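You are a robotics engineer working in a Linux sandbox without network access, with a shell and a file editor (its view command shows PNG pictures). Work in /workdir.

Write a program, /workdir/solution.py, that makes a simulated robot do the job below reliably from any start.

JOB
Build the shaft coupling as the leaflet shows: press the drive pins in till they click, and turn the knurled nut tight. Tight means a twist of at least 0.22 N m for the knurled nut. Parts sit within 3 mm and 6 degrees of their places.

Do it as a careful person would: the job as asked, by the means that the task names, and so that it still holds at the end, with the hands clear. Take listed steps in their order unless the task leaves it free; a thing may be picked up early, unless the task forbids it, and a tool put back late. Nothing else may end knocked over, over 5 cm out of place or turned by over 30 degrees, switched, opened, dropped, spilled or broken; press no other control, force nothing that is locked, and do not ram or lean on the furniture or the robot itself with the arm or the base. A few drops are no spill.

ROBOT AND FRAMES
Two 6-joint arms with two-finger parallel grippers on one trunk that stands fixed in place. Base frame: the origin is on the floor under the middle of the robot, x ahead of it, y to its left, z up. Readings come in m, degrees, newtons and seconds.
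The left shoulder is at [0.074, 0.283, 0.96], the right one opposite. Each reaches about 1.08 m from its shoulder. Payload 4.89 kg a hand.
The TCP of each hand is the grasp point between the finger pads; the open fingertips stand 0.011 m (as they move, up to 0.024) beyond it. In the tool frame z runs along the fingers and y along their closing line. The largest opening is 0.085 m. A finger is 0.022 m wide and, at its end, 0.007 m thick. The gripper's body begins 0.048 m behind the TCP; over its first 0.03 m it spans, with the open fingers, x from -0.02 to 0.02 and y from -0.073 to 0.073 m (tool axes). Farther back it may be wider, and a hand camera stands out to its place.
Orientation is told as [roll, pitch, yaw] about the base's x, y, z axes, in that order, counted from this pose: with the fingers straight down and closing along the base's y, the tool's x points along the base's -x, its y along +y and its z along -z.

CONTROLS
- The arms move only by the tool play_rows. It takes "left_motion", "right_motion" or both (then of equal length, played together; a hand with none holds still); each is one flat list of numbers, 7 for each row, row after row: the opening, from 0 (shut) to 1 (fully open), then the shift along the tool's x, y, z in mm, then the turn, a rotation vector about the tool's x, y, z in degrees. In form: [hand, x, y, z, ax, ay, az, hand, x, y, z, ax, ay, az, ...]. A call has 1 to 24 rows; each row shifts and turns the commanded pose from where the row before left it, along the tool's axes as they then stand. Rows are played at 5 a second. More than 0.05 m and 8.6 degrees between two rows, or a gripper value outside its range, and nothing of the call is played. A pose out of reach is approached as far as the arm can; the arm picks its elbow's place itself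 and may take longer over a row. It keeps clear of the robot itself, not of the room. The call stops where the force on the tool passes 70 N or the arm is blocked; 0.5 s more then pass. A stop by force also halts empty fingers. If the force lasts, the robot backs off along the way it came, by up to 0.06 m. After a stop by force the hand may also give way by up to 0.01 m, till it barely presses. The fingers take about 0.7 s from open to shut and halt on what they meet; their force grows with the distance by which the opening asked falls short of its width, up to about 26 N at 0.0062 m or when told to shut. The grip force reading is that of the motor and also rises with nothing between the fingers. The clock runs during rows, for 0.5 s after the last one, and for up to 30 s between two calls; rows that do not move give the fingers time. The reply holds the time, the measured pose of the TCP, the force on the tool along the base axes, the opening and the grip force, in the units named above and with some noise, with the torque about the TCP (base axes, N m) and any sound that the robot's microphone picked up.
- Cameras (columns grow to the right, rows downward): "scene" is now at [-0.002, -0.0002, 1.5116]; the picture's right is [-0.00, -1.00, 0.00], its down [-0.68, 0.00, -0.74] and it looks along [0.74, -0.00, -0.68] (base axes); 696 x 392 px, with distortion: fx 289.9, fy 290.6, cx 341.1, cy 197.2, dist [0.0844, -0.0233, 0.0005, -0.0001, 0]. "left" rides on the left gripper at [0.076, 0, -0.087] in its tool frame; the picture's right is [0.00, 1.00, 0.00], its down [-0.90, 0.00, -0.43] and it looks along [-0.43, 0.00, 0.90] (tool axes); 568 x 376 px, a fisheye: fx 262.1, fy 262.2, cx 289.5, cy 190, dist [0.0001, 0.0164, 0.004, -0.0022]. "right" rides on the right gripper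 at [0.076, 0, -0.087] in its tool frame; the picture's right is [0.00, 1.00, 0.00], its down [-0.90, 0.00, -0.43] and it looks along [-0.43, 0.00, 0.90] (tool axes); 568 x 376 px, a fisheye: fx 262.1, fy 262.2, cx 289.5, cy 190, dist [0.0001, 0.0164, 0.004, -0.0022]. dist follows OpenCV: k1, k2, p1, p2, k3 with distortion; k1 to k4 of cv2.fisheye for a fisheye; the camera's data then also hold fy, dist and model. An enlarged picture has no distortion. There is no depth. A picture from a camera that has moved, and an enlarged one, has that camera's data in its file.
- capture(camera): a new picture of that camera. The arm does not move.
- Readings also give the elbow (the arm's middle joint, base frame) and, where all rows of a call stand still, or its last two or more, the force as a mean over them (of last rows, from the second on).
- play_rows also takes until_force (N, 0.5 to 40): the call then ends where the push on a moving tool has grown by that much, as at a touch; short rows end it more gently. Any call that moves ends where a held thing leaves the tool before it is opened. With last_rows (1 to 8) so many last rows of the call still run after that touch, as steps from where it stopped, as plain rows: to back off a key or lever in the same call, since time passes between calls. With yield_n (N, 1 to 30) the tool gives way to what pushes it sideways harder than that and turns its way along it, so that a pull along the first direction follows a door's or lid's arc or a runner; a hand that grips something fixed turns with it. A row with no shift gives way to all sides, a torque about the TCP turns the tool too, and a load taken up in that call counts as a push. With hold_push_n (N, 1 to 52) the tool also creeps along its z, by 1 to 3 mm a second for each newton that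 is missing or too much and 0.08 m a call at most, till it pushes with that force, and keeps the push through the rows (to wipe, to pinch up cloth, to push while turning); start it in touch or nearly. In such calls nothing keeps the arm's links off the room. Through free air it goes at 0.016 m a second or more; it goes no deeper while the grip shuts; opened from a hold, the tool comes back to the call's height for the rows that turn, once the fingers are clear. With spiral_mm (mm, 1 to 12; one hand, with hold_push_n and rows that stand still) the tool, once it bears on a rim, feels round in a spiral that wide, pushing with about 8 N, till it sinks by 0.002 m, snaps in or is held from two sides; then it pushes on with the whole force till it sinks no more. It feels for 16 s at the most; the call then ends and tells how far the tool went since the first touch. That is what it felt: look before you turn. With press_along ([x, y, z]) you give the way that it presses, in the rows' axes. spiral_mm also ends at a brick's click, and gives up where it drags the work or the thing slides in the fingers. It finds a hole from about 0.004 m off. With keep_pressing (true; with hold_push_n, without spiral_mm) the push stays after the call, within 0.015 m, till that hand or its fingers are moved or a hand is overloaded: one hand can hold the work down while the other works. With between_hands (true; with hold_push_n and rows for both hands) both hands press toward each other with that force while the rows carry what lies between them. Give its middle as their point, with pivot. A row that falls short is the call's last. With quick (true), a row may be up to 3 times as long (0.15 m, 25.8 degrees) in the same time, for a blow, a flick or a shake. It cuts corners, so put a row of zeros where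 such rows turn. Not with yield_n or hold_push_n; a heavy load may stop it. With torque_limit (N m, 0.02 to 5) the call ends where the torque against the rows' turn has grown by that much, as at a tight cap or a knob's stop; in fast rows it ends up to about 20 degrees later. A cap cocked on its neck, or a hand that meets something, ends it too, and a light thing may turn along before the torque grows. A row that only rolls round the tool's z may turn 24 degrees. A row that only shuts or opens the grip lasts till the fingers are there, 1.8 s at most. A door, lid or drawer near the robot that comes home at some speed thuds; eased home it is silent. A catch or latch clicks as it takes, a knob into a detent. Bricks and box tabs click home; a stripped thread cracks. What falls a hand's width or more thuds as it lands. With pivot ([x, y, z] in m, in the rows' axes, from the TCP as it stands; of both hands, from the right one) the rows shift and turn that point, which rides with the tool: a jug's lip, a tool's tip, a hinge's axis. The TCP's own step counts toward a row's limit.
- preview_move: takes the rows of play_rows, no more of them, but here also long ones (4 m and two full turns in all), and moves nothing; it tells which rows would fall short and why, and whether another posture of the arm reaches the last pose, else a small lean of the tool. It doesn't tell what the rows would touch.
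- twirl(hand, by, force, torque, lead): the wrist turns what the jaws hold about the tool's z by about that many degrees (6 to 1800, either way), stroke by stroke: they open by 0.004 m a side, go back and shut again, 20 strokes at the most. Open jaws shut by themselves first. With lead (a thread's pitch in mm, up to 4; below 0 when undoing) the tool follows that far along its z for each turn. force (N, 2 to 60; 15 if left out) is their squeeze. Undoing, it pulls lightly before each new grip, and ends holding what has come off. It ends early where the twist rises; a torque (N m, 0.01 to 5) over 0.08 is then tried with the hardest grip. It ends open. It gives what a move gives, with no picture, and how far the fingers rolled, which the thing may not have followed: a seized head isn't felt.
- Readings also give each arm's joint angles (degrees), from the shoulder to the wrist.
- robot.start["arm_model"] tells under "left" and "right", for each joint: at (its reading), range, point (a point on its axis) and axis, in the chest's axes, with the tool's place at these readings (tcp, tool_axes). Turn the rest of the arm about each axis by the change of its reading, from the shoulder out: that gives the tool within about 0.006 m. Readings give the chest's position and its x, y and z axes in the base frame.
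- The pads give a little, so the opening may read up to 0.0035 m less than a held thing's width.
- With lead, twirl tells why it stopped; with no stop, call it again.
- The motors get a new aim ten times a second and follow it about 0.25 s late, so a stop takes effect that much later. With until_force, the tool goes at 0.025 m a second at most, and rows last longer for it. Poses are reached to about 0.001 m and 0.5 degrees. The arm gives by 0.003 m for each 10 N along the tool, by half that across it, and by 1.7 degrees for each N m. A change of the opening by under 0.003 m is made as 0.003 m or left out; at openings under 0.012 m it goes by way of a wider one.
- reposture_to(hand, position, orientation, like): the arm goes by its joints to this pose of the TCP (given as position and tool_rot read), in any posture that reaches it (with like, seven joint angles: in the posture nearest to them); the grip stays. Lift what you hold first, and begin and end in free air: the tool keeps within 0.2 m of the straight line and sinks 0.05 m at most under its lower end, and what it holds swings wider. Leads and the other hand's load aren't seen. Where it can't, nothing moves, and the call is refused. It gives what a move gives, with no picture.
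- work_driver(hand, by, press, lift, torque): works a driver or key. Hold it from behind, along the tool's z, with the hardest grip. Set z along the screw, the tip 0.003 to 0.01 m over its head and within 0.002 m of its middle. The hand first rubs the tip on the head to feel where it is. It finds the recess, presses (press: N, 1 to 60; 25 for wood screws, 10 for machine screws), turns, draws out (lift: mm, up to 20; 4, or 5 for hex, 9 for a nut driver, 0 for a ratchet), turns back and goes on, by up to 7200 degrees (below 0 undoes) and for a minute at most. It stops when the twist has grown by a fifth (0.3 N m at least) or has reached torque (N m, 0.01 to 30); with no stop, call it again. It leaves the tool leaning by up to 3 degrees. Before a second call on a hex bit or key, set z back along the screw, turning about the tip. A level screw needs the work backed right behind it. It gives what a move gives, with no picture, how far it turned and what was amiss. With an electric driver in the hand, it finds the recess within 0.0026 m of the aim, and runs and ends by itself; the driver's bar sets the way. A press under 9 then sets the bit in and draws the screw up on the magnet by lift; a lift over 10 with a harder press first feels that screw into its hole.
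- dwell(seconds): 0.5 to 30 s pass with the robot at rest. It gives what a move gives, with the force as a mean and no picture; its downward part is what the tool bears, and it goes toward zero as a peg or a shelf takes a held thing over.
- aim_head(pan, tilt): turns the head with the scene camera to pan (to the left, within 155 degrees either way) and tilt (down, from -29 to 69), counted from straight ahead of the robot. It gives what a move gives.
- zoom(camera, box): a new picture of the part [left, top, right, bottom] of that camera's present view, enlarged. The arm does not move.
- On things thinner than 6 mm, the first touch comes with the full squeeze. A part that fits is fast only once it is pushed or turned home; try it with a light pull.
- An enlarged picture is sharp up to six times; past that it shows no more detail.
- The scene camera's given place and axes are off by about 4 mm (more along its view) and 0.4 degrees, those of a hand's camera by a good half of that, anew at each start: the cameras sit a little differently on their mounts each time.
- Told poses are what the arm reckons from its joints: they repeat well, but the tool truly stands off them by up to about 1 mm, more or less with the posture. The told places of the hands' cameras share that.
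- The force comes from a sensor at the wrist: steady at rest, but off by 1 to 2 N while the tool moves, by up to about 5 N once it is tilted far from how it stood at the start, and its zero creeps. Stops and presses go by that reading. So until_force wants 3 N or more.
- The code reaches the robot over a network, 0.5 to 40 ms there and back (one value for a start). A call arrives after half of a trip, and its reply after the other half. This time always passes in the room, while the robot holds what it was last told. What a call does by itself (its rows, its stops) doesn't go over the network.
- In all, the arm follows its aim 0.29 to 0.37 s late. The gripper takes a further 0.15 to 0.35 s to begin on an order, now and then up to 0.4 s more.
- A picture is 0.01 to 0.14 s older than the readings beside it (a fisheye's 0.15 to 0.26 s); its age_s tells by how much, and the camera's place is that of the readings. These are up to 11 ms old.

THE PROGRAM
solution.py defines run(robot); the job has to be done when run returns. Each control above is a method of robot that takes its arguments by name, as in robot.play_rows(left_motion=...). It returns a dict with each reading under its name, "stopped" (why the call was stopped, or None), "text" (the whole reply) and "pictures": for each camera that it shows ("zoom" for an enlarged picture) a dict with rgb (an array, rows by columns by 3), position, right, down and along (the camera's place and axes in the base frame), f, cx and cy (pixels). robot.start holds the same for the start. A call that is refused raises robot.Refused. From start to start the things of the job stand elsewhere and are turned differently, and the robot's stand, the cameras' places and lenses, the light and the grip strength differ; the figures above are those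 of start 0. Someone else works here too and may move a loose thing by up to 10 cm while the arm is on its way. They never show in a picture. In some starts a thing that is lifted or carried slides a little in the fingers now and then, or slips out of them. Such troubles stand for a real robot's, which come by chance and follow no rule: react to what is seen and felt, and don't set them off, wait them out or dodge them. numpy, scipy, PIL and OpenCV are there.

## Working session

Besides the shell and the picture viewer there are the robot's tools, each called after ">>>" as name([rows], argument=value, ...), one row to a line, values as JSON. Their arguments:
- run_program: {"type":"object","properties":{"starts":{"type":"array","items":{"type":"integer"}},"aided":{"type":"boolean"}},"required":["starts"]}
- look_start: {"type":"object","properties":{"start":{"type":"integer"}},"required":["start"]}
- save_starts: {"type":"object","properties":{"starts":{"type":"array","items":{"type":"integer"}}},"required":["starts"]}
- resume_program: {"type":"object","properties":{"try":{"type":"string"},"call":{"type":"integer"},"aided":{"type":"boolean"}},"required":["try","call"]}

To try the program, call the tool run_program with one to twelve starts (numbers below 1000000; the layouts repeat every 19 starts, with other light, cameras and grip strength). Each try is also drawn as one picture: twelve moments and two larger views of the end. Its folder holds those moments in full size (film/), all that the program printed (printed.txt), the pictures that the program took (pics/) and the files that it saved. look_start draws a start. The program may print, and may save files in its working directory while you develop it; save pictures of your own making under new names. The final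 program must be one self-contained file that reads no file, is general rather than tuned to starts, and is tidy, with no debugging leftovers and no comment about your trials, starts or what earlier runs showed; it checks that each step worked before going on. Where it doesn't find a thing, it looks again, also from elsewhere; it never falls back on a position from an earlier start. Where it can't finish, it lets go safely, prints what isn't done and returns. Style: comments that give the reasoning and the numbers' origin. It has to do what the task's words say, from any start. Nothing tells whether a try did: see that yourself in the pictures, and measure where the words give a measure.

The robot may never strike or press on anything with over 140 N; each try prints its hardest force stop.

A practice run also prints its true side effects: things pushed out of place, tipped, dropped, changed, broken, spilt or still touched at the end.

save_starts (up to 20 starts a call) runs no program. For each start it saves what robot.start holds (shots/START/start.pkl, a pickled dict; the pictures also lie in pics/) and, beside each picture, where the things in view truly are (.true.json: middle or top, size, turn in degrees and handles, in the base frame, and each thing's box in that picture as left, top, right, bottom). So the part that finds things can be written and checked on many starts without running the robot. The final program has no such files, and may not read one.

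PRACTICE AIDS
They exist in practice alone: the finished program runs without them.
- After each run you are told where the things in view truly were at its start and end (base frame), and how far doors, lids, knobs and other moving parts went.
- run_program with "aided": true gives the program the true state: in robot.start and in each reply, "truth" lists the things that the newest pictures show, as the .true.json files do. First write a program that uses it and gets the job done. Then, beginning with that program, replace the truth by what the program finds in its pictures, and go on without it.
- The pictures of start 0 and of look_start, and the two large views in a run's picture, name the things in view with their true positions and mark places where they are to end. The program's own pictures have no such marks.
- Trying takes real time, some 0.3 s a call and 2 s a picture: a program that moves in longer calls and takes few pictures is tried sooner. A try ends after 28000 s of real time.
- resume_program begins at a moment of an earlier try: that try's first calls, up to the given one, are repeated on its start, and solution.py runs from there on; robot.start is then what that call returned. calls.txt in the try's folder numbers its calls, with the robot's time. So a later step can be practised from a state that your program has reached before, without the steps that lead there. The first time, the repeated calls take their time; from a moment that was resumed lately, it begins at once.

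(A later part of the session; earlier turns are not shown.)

```bash
cd /workdir && cat src/c_bench.py src/d_robot.py
```

```text
# ---------------------------------------------------------------- the bench

USUAL_BENCH = 0.74  # a work bench's usual height; only a first guess, the hands' cameras measure it
MAT = 4 * MM  # the thickness of the mat under the base
RACK = 20 * MM  # the height of the red rack
WITHIN_REACH = Box(pose([0.7, 0, USUAL_BENCH]), [0.45, 0.9, 0])  # shoulders at x = 0.07, arms 1.08 m long
NEEDED = {"drive pin": 6, "rubber bush": 6, "spacer ring": 1, "hub flange": 1, "collared bush": 1,
          "thick washer": 1, "knurled nut": 1}  # in the leaflet's order
# Hues as (log red/green, log blue/green) less those of the bench top, which cancels the light's
# and the camera's cast; and the parts that come in each, largest first.
HUES = {"bench": (0, 0), "grey": (0.15, 0.13), "brass": (0.46, -0.53), "rubber": (0.88, -0.66), "red": (1.2, 0.08)}
KINDS = {"rubber": ("rubber bush",), "brass": ("collared bush", "spacer ring"),
         "grey": ("hub flange", "knurled nut", "thick washer", "drive pin")}
HUE_OF = {kind: hue for hue, kinds in KINDS.items() for kind in kinds}
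# How well a part's edges agree with a close look, at the least. Matt rubber and brass mostly give
# 0.8 to 0.9; steel, which mirrors its surroundings, 0.5 to 0.8.
SURE = {"rubber": 0.65, "brass": 0.6, "grey": 0.45}
# The angles off upright at which a part can rest. A pin or a collared bush lies on its collar and
# one end; the plain rings are the same either way up.
LEANS = {"drive pin": (0, 95.1), "collared bush": (0, 78.5, 180), "hub flange": (0,),
         "rubber bush": (0, 90), "spacer ring": (0, 90), "thick washer": (0, 90), "knurled nut": (0, 90)}
SLANTS = {"drive pin": (30, 60, 125), "collared bush": (30, 55, 110, 150)}  # propped up; for the rest 20 and 45


def plumb_box(outline, low, high):
    """The smallest upright box round a level outline."""
    (x, y), size, angle = cv2.minAreaRect(np.float32(outline / MM))
    return Box(pose([x * MM, y * MM, (low + high) / 2], rot(Z * angle)), [*np.array(size) * MM / 2, (high - low) / 2])


def straight_edge(pixels):
    """The line, in homogeneous form, on which most of a row of pixels lie."""
    points = np.c_[pixels, np.ones(len(pixels))]
    some = points[::len(points) // 16 + 1]
    lines = np.array([np.cross(a, b) for a, b in itertools.combinations(some, 2)])
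    lines /= np.linalg.norm(lines[:, :2], axis=1, keepdims=True)
    return lines[np.minimum(np.abs(lines @ points.T), 3).sum(1).argmin()]


class Colours:
    """A picture's hue masks and its brightness, both judged against the bench top. plain masks a
    surface whose colour is the top's plus the offset."""

    def __init__(self, view, plain, offset=0.0):
        log = np.log(cv2.GaussianBlur(view.rgb, (0, 0), 1.0) + 6)
        colour = np.dstack([log[..., 0] - log[..., 1], log[..., 2] - log[..., 1], log[..., 1]])
        colour -= np.median(colour[plain][::7], axis=0) - offset
        nearest = np.argmin([(colour[..., 0] - r) ** 2 + (colour[..., 1] - b) ** 2 for r, b in HUES.values()], 0)
        self.hue = {name: nearest == k for k, name in enumerate(HUES)}
        # Where a warm hue meets the green top, they blend into a grey fringe.
        self.hue["grey"] &= ~morph(nearest > 1, cv2.MORPH_DILATE, 7)
        self.colour, self.brightness = colour, colour[..., 2]


class Bench:
    """What is known of the bench: its furniture, the coupling so far, and the loose parts."""

    def __init__(self, view):
        self.height = USUAL_BENCH
        self.fitted, self.loose, self.strange = [], [], []
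        self.not_there = []  # parts that a close look did not bear out
        self.map_furniture(view)
        self.base = Part("base", pose(self.mat.middle + Z * (MAT / 2 - SHAPES["base"].foot)))
        spots = {1: [np.zeros(3)], 6: [HOLE_CIRCLE * heading(60 * k) for k in range(6)]}
        self.free_seats = [Part(kind, self.base.T @ pose(spot + STEPS[kind].seat * Z))
                           for kind, count in NEEDED.items() for spot in spots[count]]
        score, motion = self.locate(view)
        if score < 0.25:
            raise Unfinished("the base flange is not to be seen")
        self.move_coupling(motion)

    def locate(self, view):
        """(score, motion): where a picture of the whole bench shows the coupling, within 10 cm of where
        it was. The base repeats every 60 degrees; only a ring of pins or bushes with gaps tells more."""
        def fit(start, span):
            start = pose(view.search([part.moved(start) for part in self.coupling()], span)[1]) @ start
            motion = view.refine([part.moved(start) for part in self.coupling()], (5, 5, 0, 0, 0, 5)) @ start
            return view.score([part.moved(motion) for part in self.coupling()]), motion

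        spins = {yaw: turned(np.eye(4), rot(Z * yaw), self.base.foot) for yaw in range(-180, 180, 10)}
        _, motion = max((fit(shifted(spins[yaw], [x, y, 0]), 0.04) for yaw in (-20, 0, 20)
                         for x, y in itertools.product((-0.07, 0, 0.07), repeat=2)), key=lambda found: found[0])
        yaws = range(-180, 180, 10) if 0 < len(self.fitted) < 12 else range(-30, 30, 10)
        return max((fit(motion @ spins[yaw], 4 * MM) for yaw in yaws), key=lambda found: found[0])

    def map_furniture(self, view):
        """Outlines the top, the mat, the rack and the leaflet in a picture of the whole bench."""
        colours = Colours(view, view.cover([Box(pose([0.8, 0, self.height]), [0.2, 0.5, 0])]))
        top = hull(largest_patch(morph(colours.hue["bench"], cv2.MORPH_OPEN, 15)))
        self.top = plumb_box(view.on_plane(top, self.height)[:, :2], self.height - 0.03, self.height)
        on_top = view.cover([self.face()])

        def footprint(mask, height):
            # A block's footprint lies under its picture both at its foot's level and at its top's.
            patch = largest_patch(morph(morph(mask & on_top, cv2.MORPH_CLOSE, 25), cv2.MORPH_OPEN, 51))
            if not len(patch):
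                raise Unfinished("the bench does not look as the leaflet's job needs it")
            low, high = (hull(view.on_plane(hull(patch), self.height + h) / MM) for h in (0, height))
            return plumb_box(cv2.intersectConvexConvex(low, high)[1][:, 0] * MM, self.height, self.height + height)

        self.mat = footprint(colours.hue["grey"] & (colours.brightness < -0.4), MAT)
        self.mat_colour = np.median(colours.colour[view.cover([self.mat]) & (colours.brightness < -0.4)], axis=0)
        self.rack = footprint(colours.hue["red"], RACK)
        self.leaflet = self.find_leaflet(view, colours)

    def find_leaflet(self, view, colours):
        """The bright card stands on its lower edge; its upper edge, as long, gives its lean."""
        above = view.cover([Box(shifted(self.top.T, 0.2 * Z), self.top.half * [1, 0.9, 12])])
        white = colours.brightness > np.percentile(colours.brightness[above], 97) - 0.15
        patch = largest_patch(morph(white & above, cv2.MORPH_CLOSE, 9))
        sides = []
        for k, way in ((1, -1), (0, 1), (1, 1), (0, -1)):  # lower, left, upper and right side
            ordered = patch[np.argsort(way * patch[:, k])]
            sides.append(straight_edge(ordered[np.unique(ordered[:, 1 - k], return_index=True)[1]]))
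        corners = np.cross(sides, np.roll(sides, 1, 0))
        corners = corners[:, :2] / corners[:, 2:]
        feet = view.on_plane(corners[:2], self.height)
        along = unit(feet[1] - feet[0])
        ways = np.array([np.cross(along, Z), Z])
        up = least_squares(lambda v: (view.project(feet + v @ ways) - corners[:1:-1]).ravel(), [0.1, 0.3]).x @ ways
        R = np.array([np.cross(along, unit(up)), along, unit(up)]).T
        half = [5 * MM, gap(*feet) / 2 + 3 * MM, np.linalg.norm(up) / 2 + 3 * MM]
        return Box(pose(feet.mean(0) + up / 2 + R[:, 0] * 4 * MM, R), half)

    def face(self):
        """The top's face, short of its rim."""
        return Box(shifted(self.top.T, Z * self.top.half[2]), self.top.half * [1, 1, 0] - [0.02, 0.02, 0])

    def coupling(self):
        return [self.base, *self.fitted]

    def move_coupling(self, T):
        for part in self.coupling() + self.free_seats:
            part.T = T @ part.T

    def seats(self, kind):
        """The places on the coupling that are free for a part of that kind."""
        return [seat for seat in self.free_seats if seat.kind == kind]

    def fit_in(self, part, seat):
        self.free_seats.remove(seat)
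        self.fitted.append(part)

    def things(self, but=()):
        """All that stands on the bench."""
        everything = [self.mat, self.rack, self.leaflet, *self.coupling(), *self.loose, *self.strange]
        return [thing for thing in everything if thing not in but]

    def level(self, point):
        """The height on which a part would rest there."""
        for block in (self.rack, self.mat):
            if block.distance(np.array([*point[:2], block.middle[2]])) <= 0:
                return block.middle[2] + block.half[2]
        return self.height

    def resting(self, kind, lean, yaw, point):
        """A part at rest with its middle over the point."""
        part = Part(kind, pose(R=rot(Z * yaw) @ rot(Y * lean)))
        return part.moved(pose([*(point - part.middle)[:2], self.level(point) - part.lowest()]))

    def survey(self, view):
        """Brings the loose parts up to date with all that the view shows."""
        # Parts cannot be told apart at under 25 degrees from the bench, or at over 1.6 mm a pixel.
        farthest = min(2.1 * (view.eye[2] - self.height), 1.6 * MM * view.f)
        region = view.cover([self.face()]) & view.cover([WITHIN_REACH])
        region &= ~view.cover([*view.hiders, self.leaflet], 4 * MM)
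        bare = region & ~view.cover([self.rack, *self.coupling(), *self.loose], 2 * MM)
        top, mat = bare & ~view.cover([self.mat]), bare & view.cover([self.mat])
        if bare.sum() < 2000:
            return
        colours = Colours(view, top) if top.sum() > 0.25 * mat.sum() else Colours(view, mat, self.mat_colour)
        # Grey on the dark mat counts only where it is brighter than the mat, or darker than a shadow.
        contrast = colours.brightness - (np.median(colours.brightness[mat]) if mat.sum() > 500 else self.mat_colour[2])
        colours.hue["grey"] &= ~view.cover([self.mat], 4 * MM) | (contrast > 0.3) | (contrast < -0.45)
        view.hue, doubtful = colours.hue, []
        for part in [part for part in self.loose if gap(part.middle, view.eye) < farthest]:
            if not part.perched and view.shows(part.skin(), self.things(but=[part, self.mat])).mean() > 0.7:
                self.loose.remove(part)
                merit, again = self.fit(view, colours, [part] if self.seats(part.kind) else [], 9 * MM)
                self.loose += [again] if merit > 0.95 else []
                doubtful += [again] if 0.6 < merit <= 0.95 else []
        self.strange = [thing for thing in self.strange if not view.shows(thing.middle[None], border=30)[0]]
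        for hue, kinds in KINDS.items():
            known = self.fitted + self.loose + [self.base] * (hue == "grey")
            mask = colours.hue[hue] & region & ~view.cover(known, 3.5 * MM)
            self.discover(view, colours, [kind for kind in kinds if self.seats(kind)], mask, farthest)
        self.loose += [part for part in doubtful if clearance(part.skin(), self.loose) > 0]

    def discover(self, view, colours, kinds, mask, farthest):
        """Explains patch after patch of the mask by one of the kinds; the rest are strange things."""
        scale = view.pixel_size(view.on_plane(np.array(mask.shape[::-1]) / 2, self.height))
        mask = morph(morph(mask, cv2.MORPH_OPEN, 2.5 * MM / scale), cv2.MORPH_CLOSE, 6 * MM / scale)
        while len(patch := largest_patch(mask)):
            spot = view.on_plane(patch.mean(0), self.height)
            area, width = len(patch) * view.pixel_size(spot) ** 2, np.ptp(patch, axis=0).max() * view.pixel_size(spot)
            if area < 110 * MM ** 2:  # a third of a pin
                return
            if gap(spot, view.eye) > farthest:
                mask[patch[:, 1], patch[:, 0]] = False
                continue
            best, found = 0.75, None
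            for toppled, kind in itertools.product((False, True), kinds):
                # A patch holds a fifth of a part at the least, and a few of them at the most.
                size = 2 * SHAPES[kind].radius * max(SHAPES[kind].top, SHAPES[kind].radius)
                if 0.2 < area / size < 6 and not (toppled and best > 1.2):
                    guesses = [self.resting(kind, lean, yaw, spot) for lean in LEANS[kind] if (lean > 0) == toppled
                               for yaw in self.yaws(kind, lean)]
                    guesses = [g.moved(pose(view.on_plane(patch.mean(0), g.middle[2]) - g.middle)) for g in guesses]
                    merit, part = self.fit(view, colours, guesses, width / 2, patch)
                    merit -= 0.2 * (toppled and kind != "drive pin")  # only pins topple easily
                    if merit > best:
                        best, found = merit, part
            if found:
                self.loose.append(found)
                mask &= ~view.cover([found], 3.5 * MM)
                continue
            mask[patch[:, 1], patch[:, 0]] = False
            box = plumb_box(view.on_plane(hull(patch), self.height + 5 * MM)[:, :2], self.height, self.height + 0.02)
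            # It is neither a fringe, nor furniture, nor on the coupling, where a hunt sees better.
            if box.half.min() > 4 * MM and box.radius < 0.1 and gap(box.middle, self.base.foot) > self.base.shape.radius:
                self.strange.append(box)

    @staticmethod
    def yaws(kind, lean):
        if kind == "hub flange" and not lean:
            return range(0, 60, 10)
        if lean == 90:  # either end of a ring may count as its top; the nearer one is easier to reach
            return range(90, 270, 15)
        return range(0, 360 if lean % 180 else 1, 15)

    def fit(self, view, colours, guesses, span, patch=None):
        """(merit, part) for the guess that fits best within span, or (0, None). The merit adds the
        agreement of the edges to how well the part and the patch of its hue cover each other."""
        best, found = 0, None
        if not guesses:
            return best, found
        kind, near = guesses[0].kind, guesses[0].middle
        others = [thing for thing in self.things(but=[self.mat]) if gap(thing.middle, near) < thing.radius + 0.1]
        hue = colours.hue[HUE_OF[kind]]
        tint = np.float32(hue)
        searched = sorted(((*view.search([g], span, others, tint=tint), g) for g in guesses), key=lambda s: -s[0])
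        for _, shift, part in searched[:3]:
            part = part.moved(pose(shift))
            # If the search ended on another level, the part stands elsewhere on the line of sight.
            height = part.middle[2] + self.level(part.middle) - part.lowest()
            part = part.moved(pose(view.on_plane(view.project(part.middle), height) - part.middle))
            turn = 8 if abs(part.axis[2]) < 0.9 or len(part.shape.holes) else 0
            part = part.moved(view.refine([part], (4, 4, 0, 0, 0, turn), others))
            beside = [other for other in others if isinstance(other, Part)]
            before = [other for other in beside if view.pixel_size(other.middle) < view.pixel_size(part.middle)]
            covered = view.cover([part]) & ~view.cover(before)
            if not covered.any() or clearance(part.skin(), beside) < -3 * MM:
                continue
            edges, fill = view.score([part], others), hue[covered].mean()
            # Of the grey parts only the washer is black, though it may catch the light.
            black = np.median(colours.brightness[covered]) < -0.75
            if HUE_OF[kind] == "grey" and black != (kind == "thick washer"):
                edges -= 0.35 if black else 0.17
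            share = 1 if patch is None else covered[patch[:, 1], patch[:, 0]].mean()
            if DEBUG: print("   ", part.kind, part.middle.round(3), part.axis.round(2), "edges %.2f fill %.2f share %.2f" % (edges, fill, share))  # DEV
            if edges > SURE[HUE_OF[kind]] - 0.25 and share > 0.2 and edges + fill * share > best:
                best, found = edges + fill * share, part
        return best, found

    def recognise(self, view, part):
        """A known part as a close view shows it, or None. Where its known pose fits poorly, all
        resting poses are tried, and then any pose."""
        sure = SURE[HUE_OF[part.kind]]
        best, found, something = sure - 0.23, None, part.perched
        self.survey(view)
        for attempt in ("known", "resting", "any"):
            if attempt == "known" and part.perched:
                self.loose.remove(part)
                self.perch(view, [(part.moved(pose(dz * MM * Z)), 0) for dz in (0, -4, 4)])
            elif attempt == "resting":
                self.survey(view)
            elif attempt == "any" and something:
                self.hunt(view, part.kind, part.middle, 0.02)
            near = [other for other in self.loose if other.kind == part.kind and gap(other.middle, part.middle) < 0.03]
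            if near:
                other, something = min(near, key=lambda other: gap(other.middle, part.middle)), True
                self.loose.remove(other)
                things, turn = self.things(but=[self.mat]), 3 * (is_lying(other) or len(other.shape.holes) > 0)
                other = other.moved(view.refine([other], (1, 1, 0.5, 0, 0, turn), things))
                # With six freedoms to fit, a perched part scores a little higher than it deserves.
                if (score := view.score([other], things) - 0.08 * (other.perched and not part.perched)) > best:
                    best, found = score, other
                dbg("sight", attempt, "%.2f" % score, other.middle.round(3), other.axis.round(2))  # DEV
            if best > sure:
                break
        (self.loose if found else self.not_there).append(found or part)
        return found

    def hunt(self, view, kind, point, span):
        """Looks near the point for a part in any pose: one that has fallen on or against something."""
        rest, guesses = view.without(self.coupling() + self.loose), []
        tint = np.float32(view.hue[HUE_OF[kind]]) if view.hue and HUE_OF[kind] != "grey" else None

        def likeliest(parts, span, handicap):
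            searched = sorted(((*rest.search([part], span, tint=tint), part) for part in parts), key=lambda s: -s[0])
            guesses.extend((part.moved(pose(shift)), handicap) for _, shift, part in searched[:4])

        heights = {self.level(point)}
        if gap(point, self.base.foot) < span + self.base.shape.radius:
            # The base's face, and from the first bush on the level of the bushes' tops and the hub's face.
            heights |= {self.base.foot[2], self.base.foot[2] + 0.024 * (len(self.fitted) > 6)}
        for lean, height in itertools.product(LEANS[kind] + SLANTS.get(kind, (20, 45)), heights):
            parts = [self.resting(kind, lean, yaw, point) for yaw in self.yaws(kind, lean)]
            parts = [part.moved(pose(Z * (height - part.lowest()))) for part in parts]
            likeliest(parts, span, 0.06 * (lean not in LEANS[kind]))
        # It may also hang on its way on to a seat, upright or aslant.
        slants = [np.eye(3)] + [rot(lean * heading(yaw)) for lean in (12, 28, 48) for yaw in range(0, 360, 45)]
        for seat in self.seats(kind):
            if gap(seat.foot, point) < span:
                likeliest([seat.moved(shifted(turned(np.eye(4), R, seat.middle), height * Z)) for R in slants
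                           for height in np.arange(3 * MM, STEPS[kind].entry + 9 * MM, 6 * MM)], 5 * MM, 0)
        self.perch(view, guesses)

    def perch(self, view, guesses):
        """Fits each (part, handicap) in all six freedoms, and takes the best for a perched part."""
        things, rest = self.things(but=[self.mat, *self.strange]), view.without(self.coupling() + self.loose)
        best, found = SURE[HUE_OF[guesses[0][0].kind]] - 0.13, None
        for part, handicap in guesses:
            for span in (5 * MM, 2 * MM):
                part = part.moved(pose(rest.search([part], span, things)[1]))
                part = part.moved(view.refine([part], (3, 3, 3, 8, 8, 8), things))
                if len(part.shape.holes):
                    spun = [Part(part.kind, part.T @ pose(R=rot(Z * angle))) for angle in range(0, 60, 4)]
                    part = max(spun, key=lambda other: view.score([other], things))
            # Edges that known parts explain count half, and a part that is mostly hidden proves little.
            score = (view.score([part], things) + rest.score([part], things)) / 2
            score *= min(1, view.shows(part.skin(), things).mean() / 0.7)
            if view.hue and HUE_OF[part.kind] != "grey" and score > best:  # steel takes on any hue
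                score *= min(1, view.hue[HUE_OF[part.kind]][view.cover([part])].mean() / 0.45)
            # Seen end on, a pin is a set of circles, and so is an empty hole.
            if part.kind == "drive pin" and abs(unit(view.eye - part.middle) @ part.axis) > 0.97:
                score /= 2
            score -= handicap + 0.12 * sum(part.is_like(other) for other in self.not_there)
            # Nothing sinks deeper into another thing than a pin's collar does into a hole.
            solid = [thing for thing in things if not is_threaded_on(part, thing)]
            if score > best and clearance(part.skin(), solid) > -4.5 * MM and part.lowest() > self.height - 3 * MM:
                best, found = score, part
        if DEBUG and found: print("   hunt", found.kind, "%.2f" % best, found.middle.round(3), found.axis.round(2))  # DEV
        if found:
            self.strange = [thing for thing in self.strange if clearance(found.skin(), [thing]) > 5 * MM]
            R = rot(Z * azimuth(found.axis)) @ rot(Y * np.degrees(np.arccos(np.clip(found.axis[2], -1, 1))))
            self.loose.append(Part(found.kind, found.T if len(found.shape.holes) else pose(found.foot, R), perched=True))
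DEBUG = False  # DEV


# ---------------------------------------------------------------- the robot

# A hand's camera in its tool frame, from the manual: columns are right, down and along.
HAND_CAMERA = pose([0.076, 0, -0.087], np.array([[0, -0.9026, -0.4305], [1, 0, 0], [0, -0.4305, 0.9026]]))


def picture_box(camera, T, points):
    """The box round the points in a camera's own, distorted picture; T is the camera's pose."""
    local = (points - T[:3, 3]) @ T[:3, :3]
    off = np.arctan2(np.hypot(local[:, 0], local[:, 1]), local[:, 2])
    k = camera["dist"]
    if camera["model"] == "fisheye":
        r = off * (1 + sum(k[i] * off ** (2 * i + 2) for i in range(4)))
    else:
        r = np.tan(np.minimum(off, 1.0))
        r = r * (1 + k[0] * r ** 2 + k[1] * r ** 4)
    pixels = unit(local[:, :2]) * r[:, None] * camera["f"] + [camera["cx"], camera["cy"]]
    size = np.array(camera["rgb"].shape[1::-1])
    low = np.clip(pixels.min(0) - 1, 0, size - 24)
    high = np.clip(pixels.max(0) + 1, low + 24, size)
    return [int(v) for v in (*low, *high)]


def tilt_and_spin(R):
    """A tool orientation as (rotation vector that tilts it off the plumb, yaw before that)."""
    tilt = swing(-Z, R[:, 2])
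    return rotvec(tilt), azimuth(-(tilt.T @ R)[:, 0])


def tool_axes(tilt, spin):
    return rot(tilt) @ rot(Z * spin) @ FINGERS_DOWN


class Arm:
    """One arm: its readings, its rows and its camera."""

    def __init__(self, cell, hand):
        self.cell, self.hand = cell, hand
        self.kinematics = Kinematics(cell.robot.start, hand)
        self.lens = cell.robot.start["pictures"][hand]
        self.mount = np.eye(4)
        self.asked = self.opening  # the opening last ordered
        self.held, self.width = None, 0.0  # the part in the fingers, in the tool frame, and its width there
        self.parked = False

    @property
    def T(self):
        turn = Rotation.from_euler("xyz", self.cell.reading[self.hand + "_tool_rot"], degrees=True)
        return pose(self.cell.reading[self.hand + "_position"], turn.as_matrix() @ FINGERS_DOWN)

    @property
    def opening(self):
        return self.cell.reading[self.hand + "_gripper_width"]

    @property
    def joints(self):
        return self.cell.reading[self.hand + "_joint angles"]

    @property
    def force(self):
        return np.array(self.cell.reading[self.hand + "_force"])

    def play(self, rows, **options):
        """Plays rows of (shift, turn), 24 to a call; returns why it stopped, if it did."""
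        grip = float(np.clip(self.asked / FULL_OPENING, 0, 1))
        for k in range(0, len(rows), 24):
            flat = [float(v) for row in rows[k:k + 24] for v in (grip, *row)]
            stopped = self.cell.call("play_rows", **{self.hand + "_motion": flat}, **options)["stopped"]
            if stopped:
                return stopped
        return None

    def move(self, *goals, step=0.04, rest=2, **options):
        """Goes straight from pose to pose, then rests so that readings and pictures are settled."""
        T, rows = self.T, []
        for goal in goals:
            turn, shift, R = rotvec(T[:3, :3].T @ goal[:3, :3]), goal[:3, 3] - T[:3, 3], T[:3, :3]
            n = int(np.ceil(max(np.linalg.norm(shift) / step, np.linalg.norm(turn) / 8.0) - 1e-6))
            for _ in range(n):
                rows.append((*(shift @ R / n / MM), *(turn / n)))
                R = R @ rot(turn / n)
            T = goal
        return self.play(rows + [np.zeros(6)] * rest, **options)

    def settle(self, goal, within):
        """The joints stick a little, so a pose is corrected once or twice by what it reads."""
        for _ in range(2):
            miss = inverse(self.T) @ goal
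            if np.linalg.norm(miss[:3, 3]) < within and np.linalg.norm(rotvec(miss[:3, :3])) < 0.6:
                break
            self.move(goal, step=0.01, rest=1)

    def grip(self, opening):
        """Orders the opening and waits until the fingers stand still. The order is not repeated
        while they move: a small change is made as 3 mm, so they would overshoot."""
        self.asked, ordered = opening, False
        for _ in range(4):
            before = self.opening
            if abs(before - opening) < 0.6 * MM:
                break
            if not ordered:
                ordered = not self.play([np.zeros(6)])
                continue
            self.cell.call("dwell", seconds=0.5)
            if abs(self.opening - before) < 0.7 * MM:
                break

    def grip_force(self):
        """The mean of three readings: one alone scatters by a third of a newton."""
        return np.mean([self.cell.call("dwell", seconds=0.5)[self.hand + "_gripper_force"] for _ in range(3)])

    def look(self, points):
        """An enlarged picture from the hand's camera that takes in the points."""
        T = self.T
        box = picture_box(self.lens, T @ HAND_CAMERA, points)
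        picture = self.cell.call("zoom", camera=self.hand, box=box)["pictures"]["zoom"]
        boxes = [Box(T @ box.T, box.half + 0.6 * MM) for box in hand_boxes(self.opening)]
        # The parts' profiles are good to about 0.2 mm; finer pixels would only make the fits brittle.
        f = np.linalg.norm(points.mean(0) - picture["position"]) / (0.2 * MM)
        view = View(shrunk(picture, f), self.mount, boxes[:12])
        view.picture = picture  # DEV
        view.tool = T  # DEV
        return view

    def way(self, start, goal):
        """Poses from start to goal. The tool spins the way round that its last joint allows."""
        ends = []
        for T in (start, goal):
            tilt, spin = tilt_and_spin(T[:3, :3])
            solved = self.kinematics.solve(T, margin=0)
            q = solved[0] if solved else self.joints
            roughly = self.kinematics.side * (q[-1] - q[0])
            ends.append(np.r_[T[:3, 3], tilt, roughly + wrap(spin - roughly)])
        change = ends[1] - ends[0]
        n = int(max(np.linalg.norm(change[:3]) / 0.025, np.linalg.norm(change[3:]) / 7.0)) + 1
        return [pose(v[:3], tool_axes(v[3:6], v[6])) for v in np.linspace(*ends, n + 1)[1:]]
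```

```bash
cd /workdir && cat src/e_planner.py
```

```text
# ---------------------------------------------------------------- planning

Step = namedtuple("Step", "width floor squeeze seat entry short")
# For each part, in mm. width: where it is gripped. floor: the height on it that the fingertips stay
# above (clear of the bench, of a pin's collar, of the pins that come up through the hub).
# squeeze: the opening asked; all but the soft bush, which must stay round, get the full grip.
# seat: where its foot ends, over the base's face. entry: how far above that it first meets a close
# fit. short: how far above its seat it may be let go, to slide the rest.
STEPS = {kind: Step(*np.array(numbers) * MM) for kind, numbers in {
    "drive pin": (12, 18, 0, -12, 12, 0),
    "rubber bush": (22, 4, 19.8, 4, 24, 12),
    "spacer ring": (38, 2, 0, 0, 52, 32),
    "hub flange": (48, 20, 0, 10, 16, 4),
    "collared bush": (40, 27, 0, 16, 36, 12),
    "thick washer": (36, 2, 0, 54, 21, 8),
    "knurled nut": (33.4, 4, 0, 63.5, 12, 0)}.items()}
RELEASE_PLAY = 5 * MM  # by how much the fingers open to let go
# Tilts of the tool against the part's axis, about the closing line; below 0 the camera is on top.
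# Far parts need them for reach, lying parts to be stood up.
TILTS = (0, -10, 10, -20, 20, -30, 30, -40, -50, -60, -70, -80, 60, 70, 80, -95, 95, -110, 110, -125, 125)
Plan = namedtuple("Plan", "cost arm part tilt T width places")


def is_lying(part):
    return abs(part.axis[2]) < 0.7


def is_askew(part):
    """A cramped part that does not stand upright is first set down in the open, gripped anyhow."""
    return part.cramped and part.axis[2] < 0.95 and not len(part.shape.holes)


def holds(part, tilt):
    """[(tool pose, width)] for gripping a part at that tilt. A tilted pad (22 mm wide) meets the
    part near its lower corner; on a lying part that must stay off the bench."""
    if is_askew(part):
        return [rough_hold(part, tilt, heading(azimuth(part.axis) + yaw), aside * MM)
                for yaw in range(0, 360, 15) for aside in (0, -6, 6) if abs(tilt) < 45]
    step, sin, cos = STEPS[part.kind], abs(np.sin(np.radians(tilt))), abs(np.cos(np.radians(tilt)))
    width, height = step.width, step.floor + 11 * MM * sin
    if abs(tilt) > 90 and part.kind == "collared bush":  # from its foot's side it is taken by the body
        width, height = 28 * MM, (28 - 11 * sin) * MM
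    elif abs(tilt) > 90 and part.axis[2] < -0.7:  # a ring that stands on its top
        height = part.shape.top - height
    elif abs(tilt) > 90:  # from the foot's side the pad passes over a pin's collar
        height += 13 * MM * cos / sin
    past_axis, spins = max(5, (11 + min(6, 0.4 * abs(tilt))) * cos) * MM, range(0, 360, 15)
    if abs(part.axis[2]) < 0.97:  # the fingers come straight down, so their closing line has to be level
        spins = azimuth(np.cross(Z, part.axis) @ part.T[:3, :3]) + np.array([-90, 90])
    if is_lying(part):
        past_axis, spins = min(past_axis, width / 2 - 1.5 * MM), [spins[int(tilt < 0)]]
    tips = np.array([np.sign(tilt) * (past_axis - 11 * MM * cos), 0, height])
    R = rot(Y * -tilt) @ FINGERS_DOWN
    grip = pose(tips - R[:, 2] * tip_reach(width), R)
    return [(part.T @ pose(R=rot(Z * spin)) @ grip, width) for spin in spins]


def rough_hold(part, tilt, closing, aside):
    """A grip from above across the part's outline, with the pads' lower corner a little under its
    middle, and the pads so far aside of it."""
    across = rot(closing * tilt) @ np.cross(closing, -Z)
    R = np.array([across, closing, np.cross(across, closing)]).T
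    outline = (np.vstack(part.hulls()) - part.middle) @ R
    span = outline[np.abs(outline[:, 0] - aside) < 15 * MM, 1]
    depth = 0.45 * (part.middle[2] - part.lowest()) - 11 * MM * abs(across[2])
    tips = part.middle + closing * (span.max() + span.min()) / 2 + aside * np.cross(closing, -Z) - depth * Z
    return pose(tips - R[:, 2] * tip_reach(np.ptp(span)), R), np.ptp(span)


def play(part):
    """By how much the fingers stand wider than a part that they come down on."""
    return RELEASE_PLAY if part.cramped else 12 * MM


class Planner:
    """Chooses grips, places and ways that the arms reach and that keep clear of everything."""

    def __init__(self, bench, arms):
        self.bench, self.arms = bench, arms
        self.failed = []  # tool poses at which a grip came to nothing

    def crowding(self, arm, T, opening, things, least=1.2 * MM, load=None, margin=1.0):
        """The cost of a tool pose: 0 with room to spare, infinite where it is out of reach or too
        close. The wrist's housings are balls of 60 mm radius."""
        solved = arm.kinematics.solve(T, margin)
        if not solved:
            return np.inf
        fine, coarse = HandModel.points(opening)
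        fine = fine if load is None else np.vstack([fine, load.skin()])
        cost = 0.0
        for points, need in ((solved[1], 0.08), (apply(T, fine), least), (apply(T, coarse), max(least, min(least + 4 * MM, 7 * MM)))):
            ample = need + 10 * MM
            gaps = np.r_[points[:, 2].min() - self.bench.height, distances(points, things, ample)]
            if gaps.min() < need:
                return np.inf
            cost += ((np.maximum(ample - gaps, 0) / (ample - need)) ** 2).sum()
        return cost

    def hover(self, arm, T, things):
        """A pose over T, 5 cm up if that will do, at which the hand may open wide and look; or None."""
        for rise in (0.05, 0.075, 0.1, 0.035):
            if self.crowding(arm, shifted(T, rise * Z), FULL_OPENING, things, 8 * MM, margin=0.6) < np.inf:
                return shifted(T, rise * Z)
        return None

    @staticmethod
    def detour(arm, T):
        """A small cost for turning the wrist far from where it is or near to its stop, and for
        stretching the elbow."""
        _, _, elbow, _, _, last = arm.kinematics.solve(T)[0]
        return abs(last - arm.joints[-1]) / 400 + max(abs(last) - 130, 0) / 100 + max(40 - elbow, 0) / 15

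    def blindness(self, part, T, up):
        """A cost for having the shaft between the part and the camera, with the tool so far over T."""
        return 8 * self.bench.base.hides(part.skin()[::3], apply(T, HAND_CAMERA[:3, 3]) + up).mean()

    def best_pick(self, arm, part, tilt):
        """(cost, tool pose, width) for gripping a loose part at that tilt."""
        things, options = self.bench.things(but=[part]), []
        least = (-0.5 if part.cramped else 1.2) * MM  # to free a cramped part, the fingers may graze what is by it
        for T, width in holds(part, tilt):
            if any(np.abs((T - other) / [0.2, 0.2, 0.2, 4 * MM]).max() < 1 for other in self.failed):
                continue
            if (cost := self.crowding(arm, T, width + play(part), things, least)) < np.inf:
                if is_askew(part):  # a narrow, centred grip holds best
                    cost += (0.2 * width + 0.3 * abs(apply(inverse(T), part.middle)[0])) / MM
                options.append((cost + self.detour(arm, T) + self.blindness(part, T, 0.05 * Z), T, width))
        for cost, T, width in sorted(options, key=lambda option: option[0]):
            if self.crowding(arm, shifted(T, 0.02 * Z), width + play(part), things, least) < np.inf:
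                if self.hover(arm, T, things) is not None:
                    return cost, T, width
        return np.inf, None, 0.0

    def approach(self, place):
        """How far over its place a part is brought in: 15 mm over the top of what it goes on to."""
        if place not in self.bench.seats(place.kind):
            return 0.03
        on_shaft = gap(place.foot, self.bench.base.foot) < HOLE_CIRCLE / 2
        step = STEPS[place.kind]
        return 15 * MM + (SHAPES["base"].top - step.seat if on_shaft else step.entry)

    def best_place(self, arm, held, width, places, but=()):
        """(cost, place, tool pose there, how far short of it to let go) for a part in the tool frame."""
        step, things = STEPS[held.kind], self.bench.things(but)
        options = []
        for place in places:
            seat = place in self.bench.seats(held.kind)
            if clearance(place.skin(), [part for part in self.bench.loose if part.perched and part not in but]) < 0:
                continue
            # The wrist turns the nut about the tool's own axis, so it has to be held on that.
            if seat and held.kind == "knurled nut" and (gap(held.foot, Z) > 1.8 * MM or held.axis[2] > -0.998):
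                continue
            if is_lying(place) and abs(held.axis[1]) < 0.1:  # the closing line is to be level
                spins = [side - azimuth(held.T[1, :3]) for side in (-90, 90)]
            else:
                spins = range(0, 360, 60 if seat and len(held.shape.holes) else 15)
            for spin in spins:
                T = place.T @ pose(R=rot(Z * spin)) @ inverse(held.T)
                if arm.kinematics.solve(shifted(T, self.approach(place) * Z)) and arm.kinematics.solve(T):
                    shorts = np.arange(0, step.short * seat + MM, 4 * MM)
                    cost, short = min((self.crowding(arm, shifted(T, short * Z), width + RELEASE_PLAY, things)
                                       + short / 0.004, short) for short in shorts)
                    if cost < np.inf:
                        up = self.approach(place) * Z
                        cost += self.detour(arm, T) + self.blindness(place.moved(pose(up)), T, up)
                        options.append((cost, place, T, short))
        for cost, place, T, short in sorted(options, key=lambda option: option[0]):
            over = shifted(T, self.approach(place) * Z)
            if self.crowding(arm, over, width, things, 6 * MM, held) < np.inf:
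                if self.hover(arm, T, things + [place]) is not None:
                    return cost, place, T, short
        return np.inf, None, None, 0

    def plan(self, part, places, arms=None, tilts=TILTS):
        """The cheapest way to take the part to one of the places in one grip, or None."""
        best = None
        for tilt, arm in itertools.product(tilts, arms or self.arms):
            price = abs(tilt) / 12 + 0.6 * arm.parked
            if best and price >= best.cost:
                continue
            cost, T, width = self.best_pick(arm, part, tilt)
            if T is not None:
                cost += price + self.best_place(arm, part.moved(inverse(T)), width, places, [part])[0]
                if cost < (best.cost if best else np.inf):
                    best = Plan(cost, arm, part, tilt, T, width, places)
        return best

    def choose(self, kind):
        """The next move for a part of that kind, or None. One that lies on the work goes first, then
        the one that needs the most tilt, while it has the choice of seats; one that no grip gets to a
        seat is first set down nearer."""
        parts, seats = [part for part in self.bench.loose if part.kind == kind], self.bench.seats(kind)

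        def tilt_needed(part):
            return next((abs(tilt) for tilt in TILTS for arm in self.arms
                         if self.best_pick(arm, part, tilt)[1] is not None), None)

        for cramped in (False, True):
            for part in parts:
                part.cramped = part.perched or cramped
            tilts = {part: tilt for part in parts if (tilt := tilt_needed(part)) is not None}
            for part in sorted(tilts, key=lambda part: (not part.perched, -tilts[part], -part.middle[1])):
                for places in [seats] * (not is_askew(part)) + self.spots(part):
                    if plan := self.plan(part, places):
                        return plan
        return None

    def touch(self, arm, points):
        """The best tool pose that has the shut fingertips on one of the points, or None. Of tilted
        fingertips it is the lower edge that touches."""
        options = []
        for point, tilt, spin in itertools.product(points, (0, 10, 20), range(0, 360, 30)):
            R = rot(tilt * heading(azimuth(arm.kinematics.root - point) + 90)) @ rot(Z * spin) @ FINGERS_DOWN
            edge = np.sign(np.round(R[2, :2], 2)) * [-11 * MM, -7 * MM]
            T = pose(point - R @ [*edge, tip_reach(0)], R)
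            cost = self.crowding(arm, shifted(T, 6 * MM * Z), 0, self.bench.things(), 2 * MM)
            if cost < np.inf and arm.kinematics.solve(T):
                options.append((cost + tilt + self.detour(arm, T), T))
        options.sort(key=lambda option: option[0])
        return next((T for _, T in options if arm.kinematics.solve(shifted(T, 0.06 * Z), 0.6)), None)

    def spots(self, part):
        """Free places on the bench from which the part can go on, upright ones first: close to the
        arm that is nearer to the base, and, if it is laid down, with its top toward that arm."""
        bench = self.bench
        root = min((arm.kinematics.root for arm in self.arms), key=lambda root: gap(root, bench.base.foot))
        grid = np.array([(x, y, bench.height) for x in np.arange(0.55, 0.9, 0.015) for y in np.arange(-0.5, 0.5, 0.015)])
        room = np.min([thing.distance(grid + 3 * MM * Z) for thing in bench.things(but=[part])], 0) - part.shape.radius
        face = bench.face()
        inside = (np.abs((grid - face.middle) @ face.T[:3, :2]) < face.half[:2] - 0.025 - part.shape.radius).all(1)
        reach = np.linalg.norm((grid - root)[:, :2], axis=1)
        worth = np.minimum(room, 0.06) - 0.05 * np.linalg.norm(grid - part.middle, axis=1) - 0.1 * np.maximum(reach - 0.75, 0)
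        worth[~inside | (room < 0.025) | (reach > 0.86) | (np.linalg.norm(grid - part.middle, axis=1) < 0.03)] = -np.inf
        points = []
        while len(points) < 4 and worth.max() > -np.inf:
            points.append(grid[worth.argmax()])
            worth[np.linalg.norm(grid - points[-1], axis=1) < 0.1] = -np.inf
        return [[bench.resting(part.kind, lean, azimuth(root - point) + yaw, point) for yaw in yaws]
                for lean, yaws in zip(LEANS[part.kind], ([0], [0, -60, 60, -100, 100])) for point in points]

    def viewpoint(self, arm, point, distance, spin):
        """A tool pose from which the hand's camera sees the point, or None. At spin 0 the camera is
        on the robot's side of the hand."""
        toward = azimuth(arm.kinematics.root - point)
        for tilt in range(0, 60, 10):
            R = tool_axes(tilt * heading(toward + 90), spin + toward - 180)
            T = pose(point - distance * R[:, 2], R)
            if self.crowding(arm, T, FULL_OPENING, self.bench.things(), 0.02) < np.inf:
                return T
        return None

    def route(self, arm, goal, room=0.02):
        """Poses from where the tool is to the goal, by way of a corner at either end: as low as is
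        clear, so that a part that slips does not fall far, and drawn back toward the shoulder or
        aside where reach or the leaflet call for it. None if there is no such way."""
        ends, things = (arm.T, goal), self.bench.things()
        low = min(end[2, 3] for end in ends)

        def corner(k, rise, aside):
            outward = rot(Z * azimuth(ends[k][:3, 3] - arm.kinematics.root))
            return shifted(ends[k], Z * max(low + rise - ends[k][2, 3], 0) + outward @ [*aside, 0])

        def is_clear(T):
            # Next to its ends, which were checked before, a way may have less room. A turn by one
            # degree takes the open fingers 1 mm away.
            away = min(np.linalg.norm(step[:3, 3]) + np.linalg.norm(rotvec(step[:3, :3])) * MM
                       for step in (inverse(end) @ T for end in ends))
            least = min(room, 0.15 * room + 0.25 * away)
            return away < 3 * MM or self.crowding(arm, T, arm.opening, things, least, arm.held, margin=0.5) < np.inf

        @functools.cache
        def leg(a, b):
            poses = arm.way(corner(*a), corner(*b))
            return poses if all(map(is_clear, poses)) else []

        asides = (0, 0), (-0.04, 0), (-0.08, 0), (-0.04, 0.06), (-0.04, -0.06), (-0.2, 0)
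        choices = itertools.product((0, 0.03, 0.06, 0.1, 0.16), asides, asides)
        for rise, first, last in sorted(choices, key=lambda c: c[0] + 2 * (np.hypot(*c[1]) + np.hypot(*c[2]))):
            stops = (0, 0, (0, 0)), (0, rise, first), (1, rise, last), (1, 0, (0, 0))
            if leg(*stops[:2]) and leg(*stops[2:]) and leg(*stops[1:3]):
                return [T for pair in zip(stops, stops[1:]) for T in leg(*pair)]
        return self.route(arm, goal, 6 * MM) if room > 6 * MM else None
```

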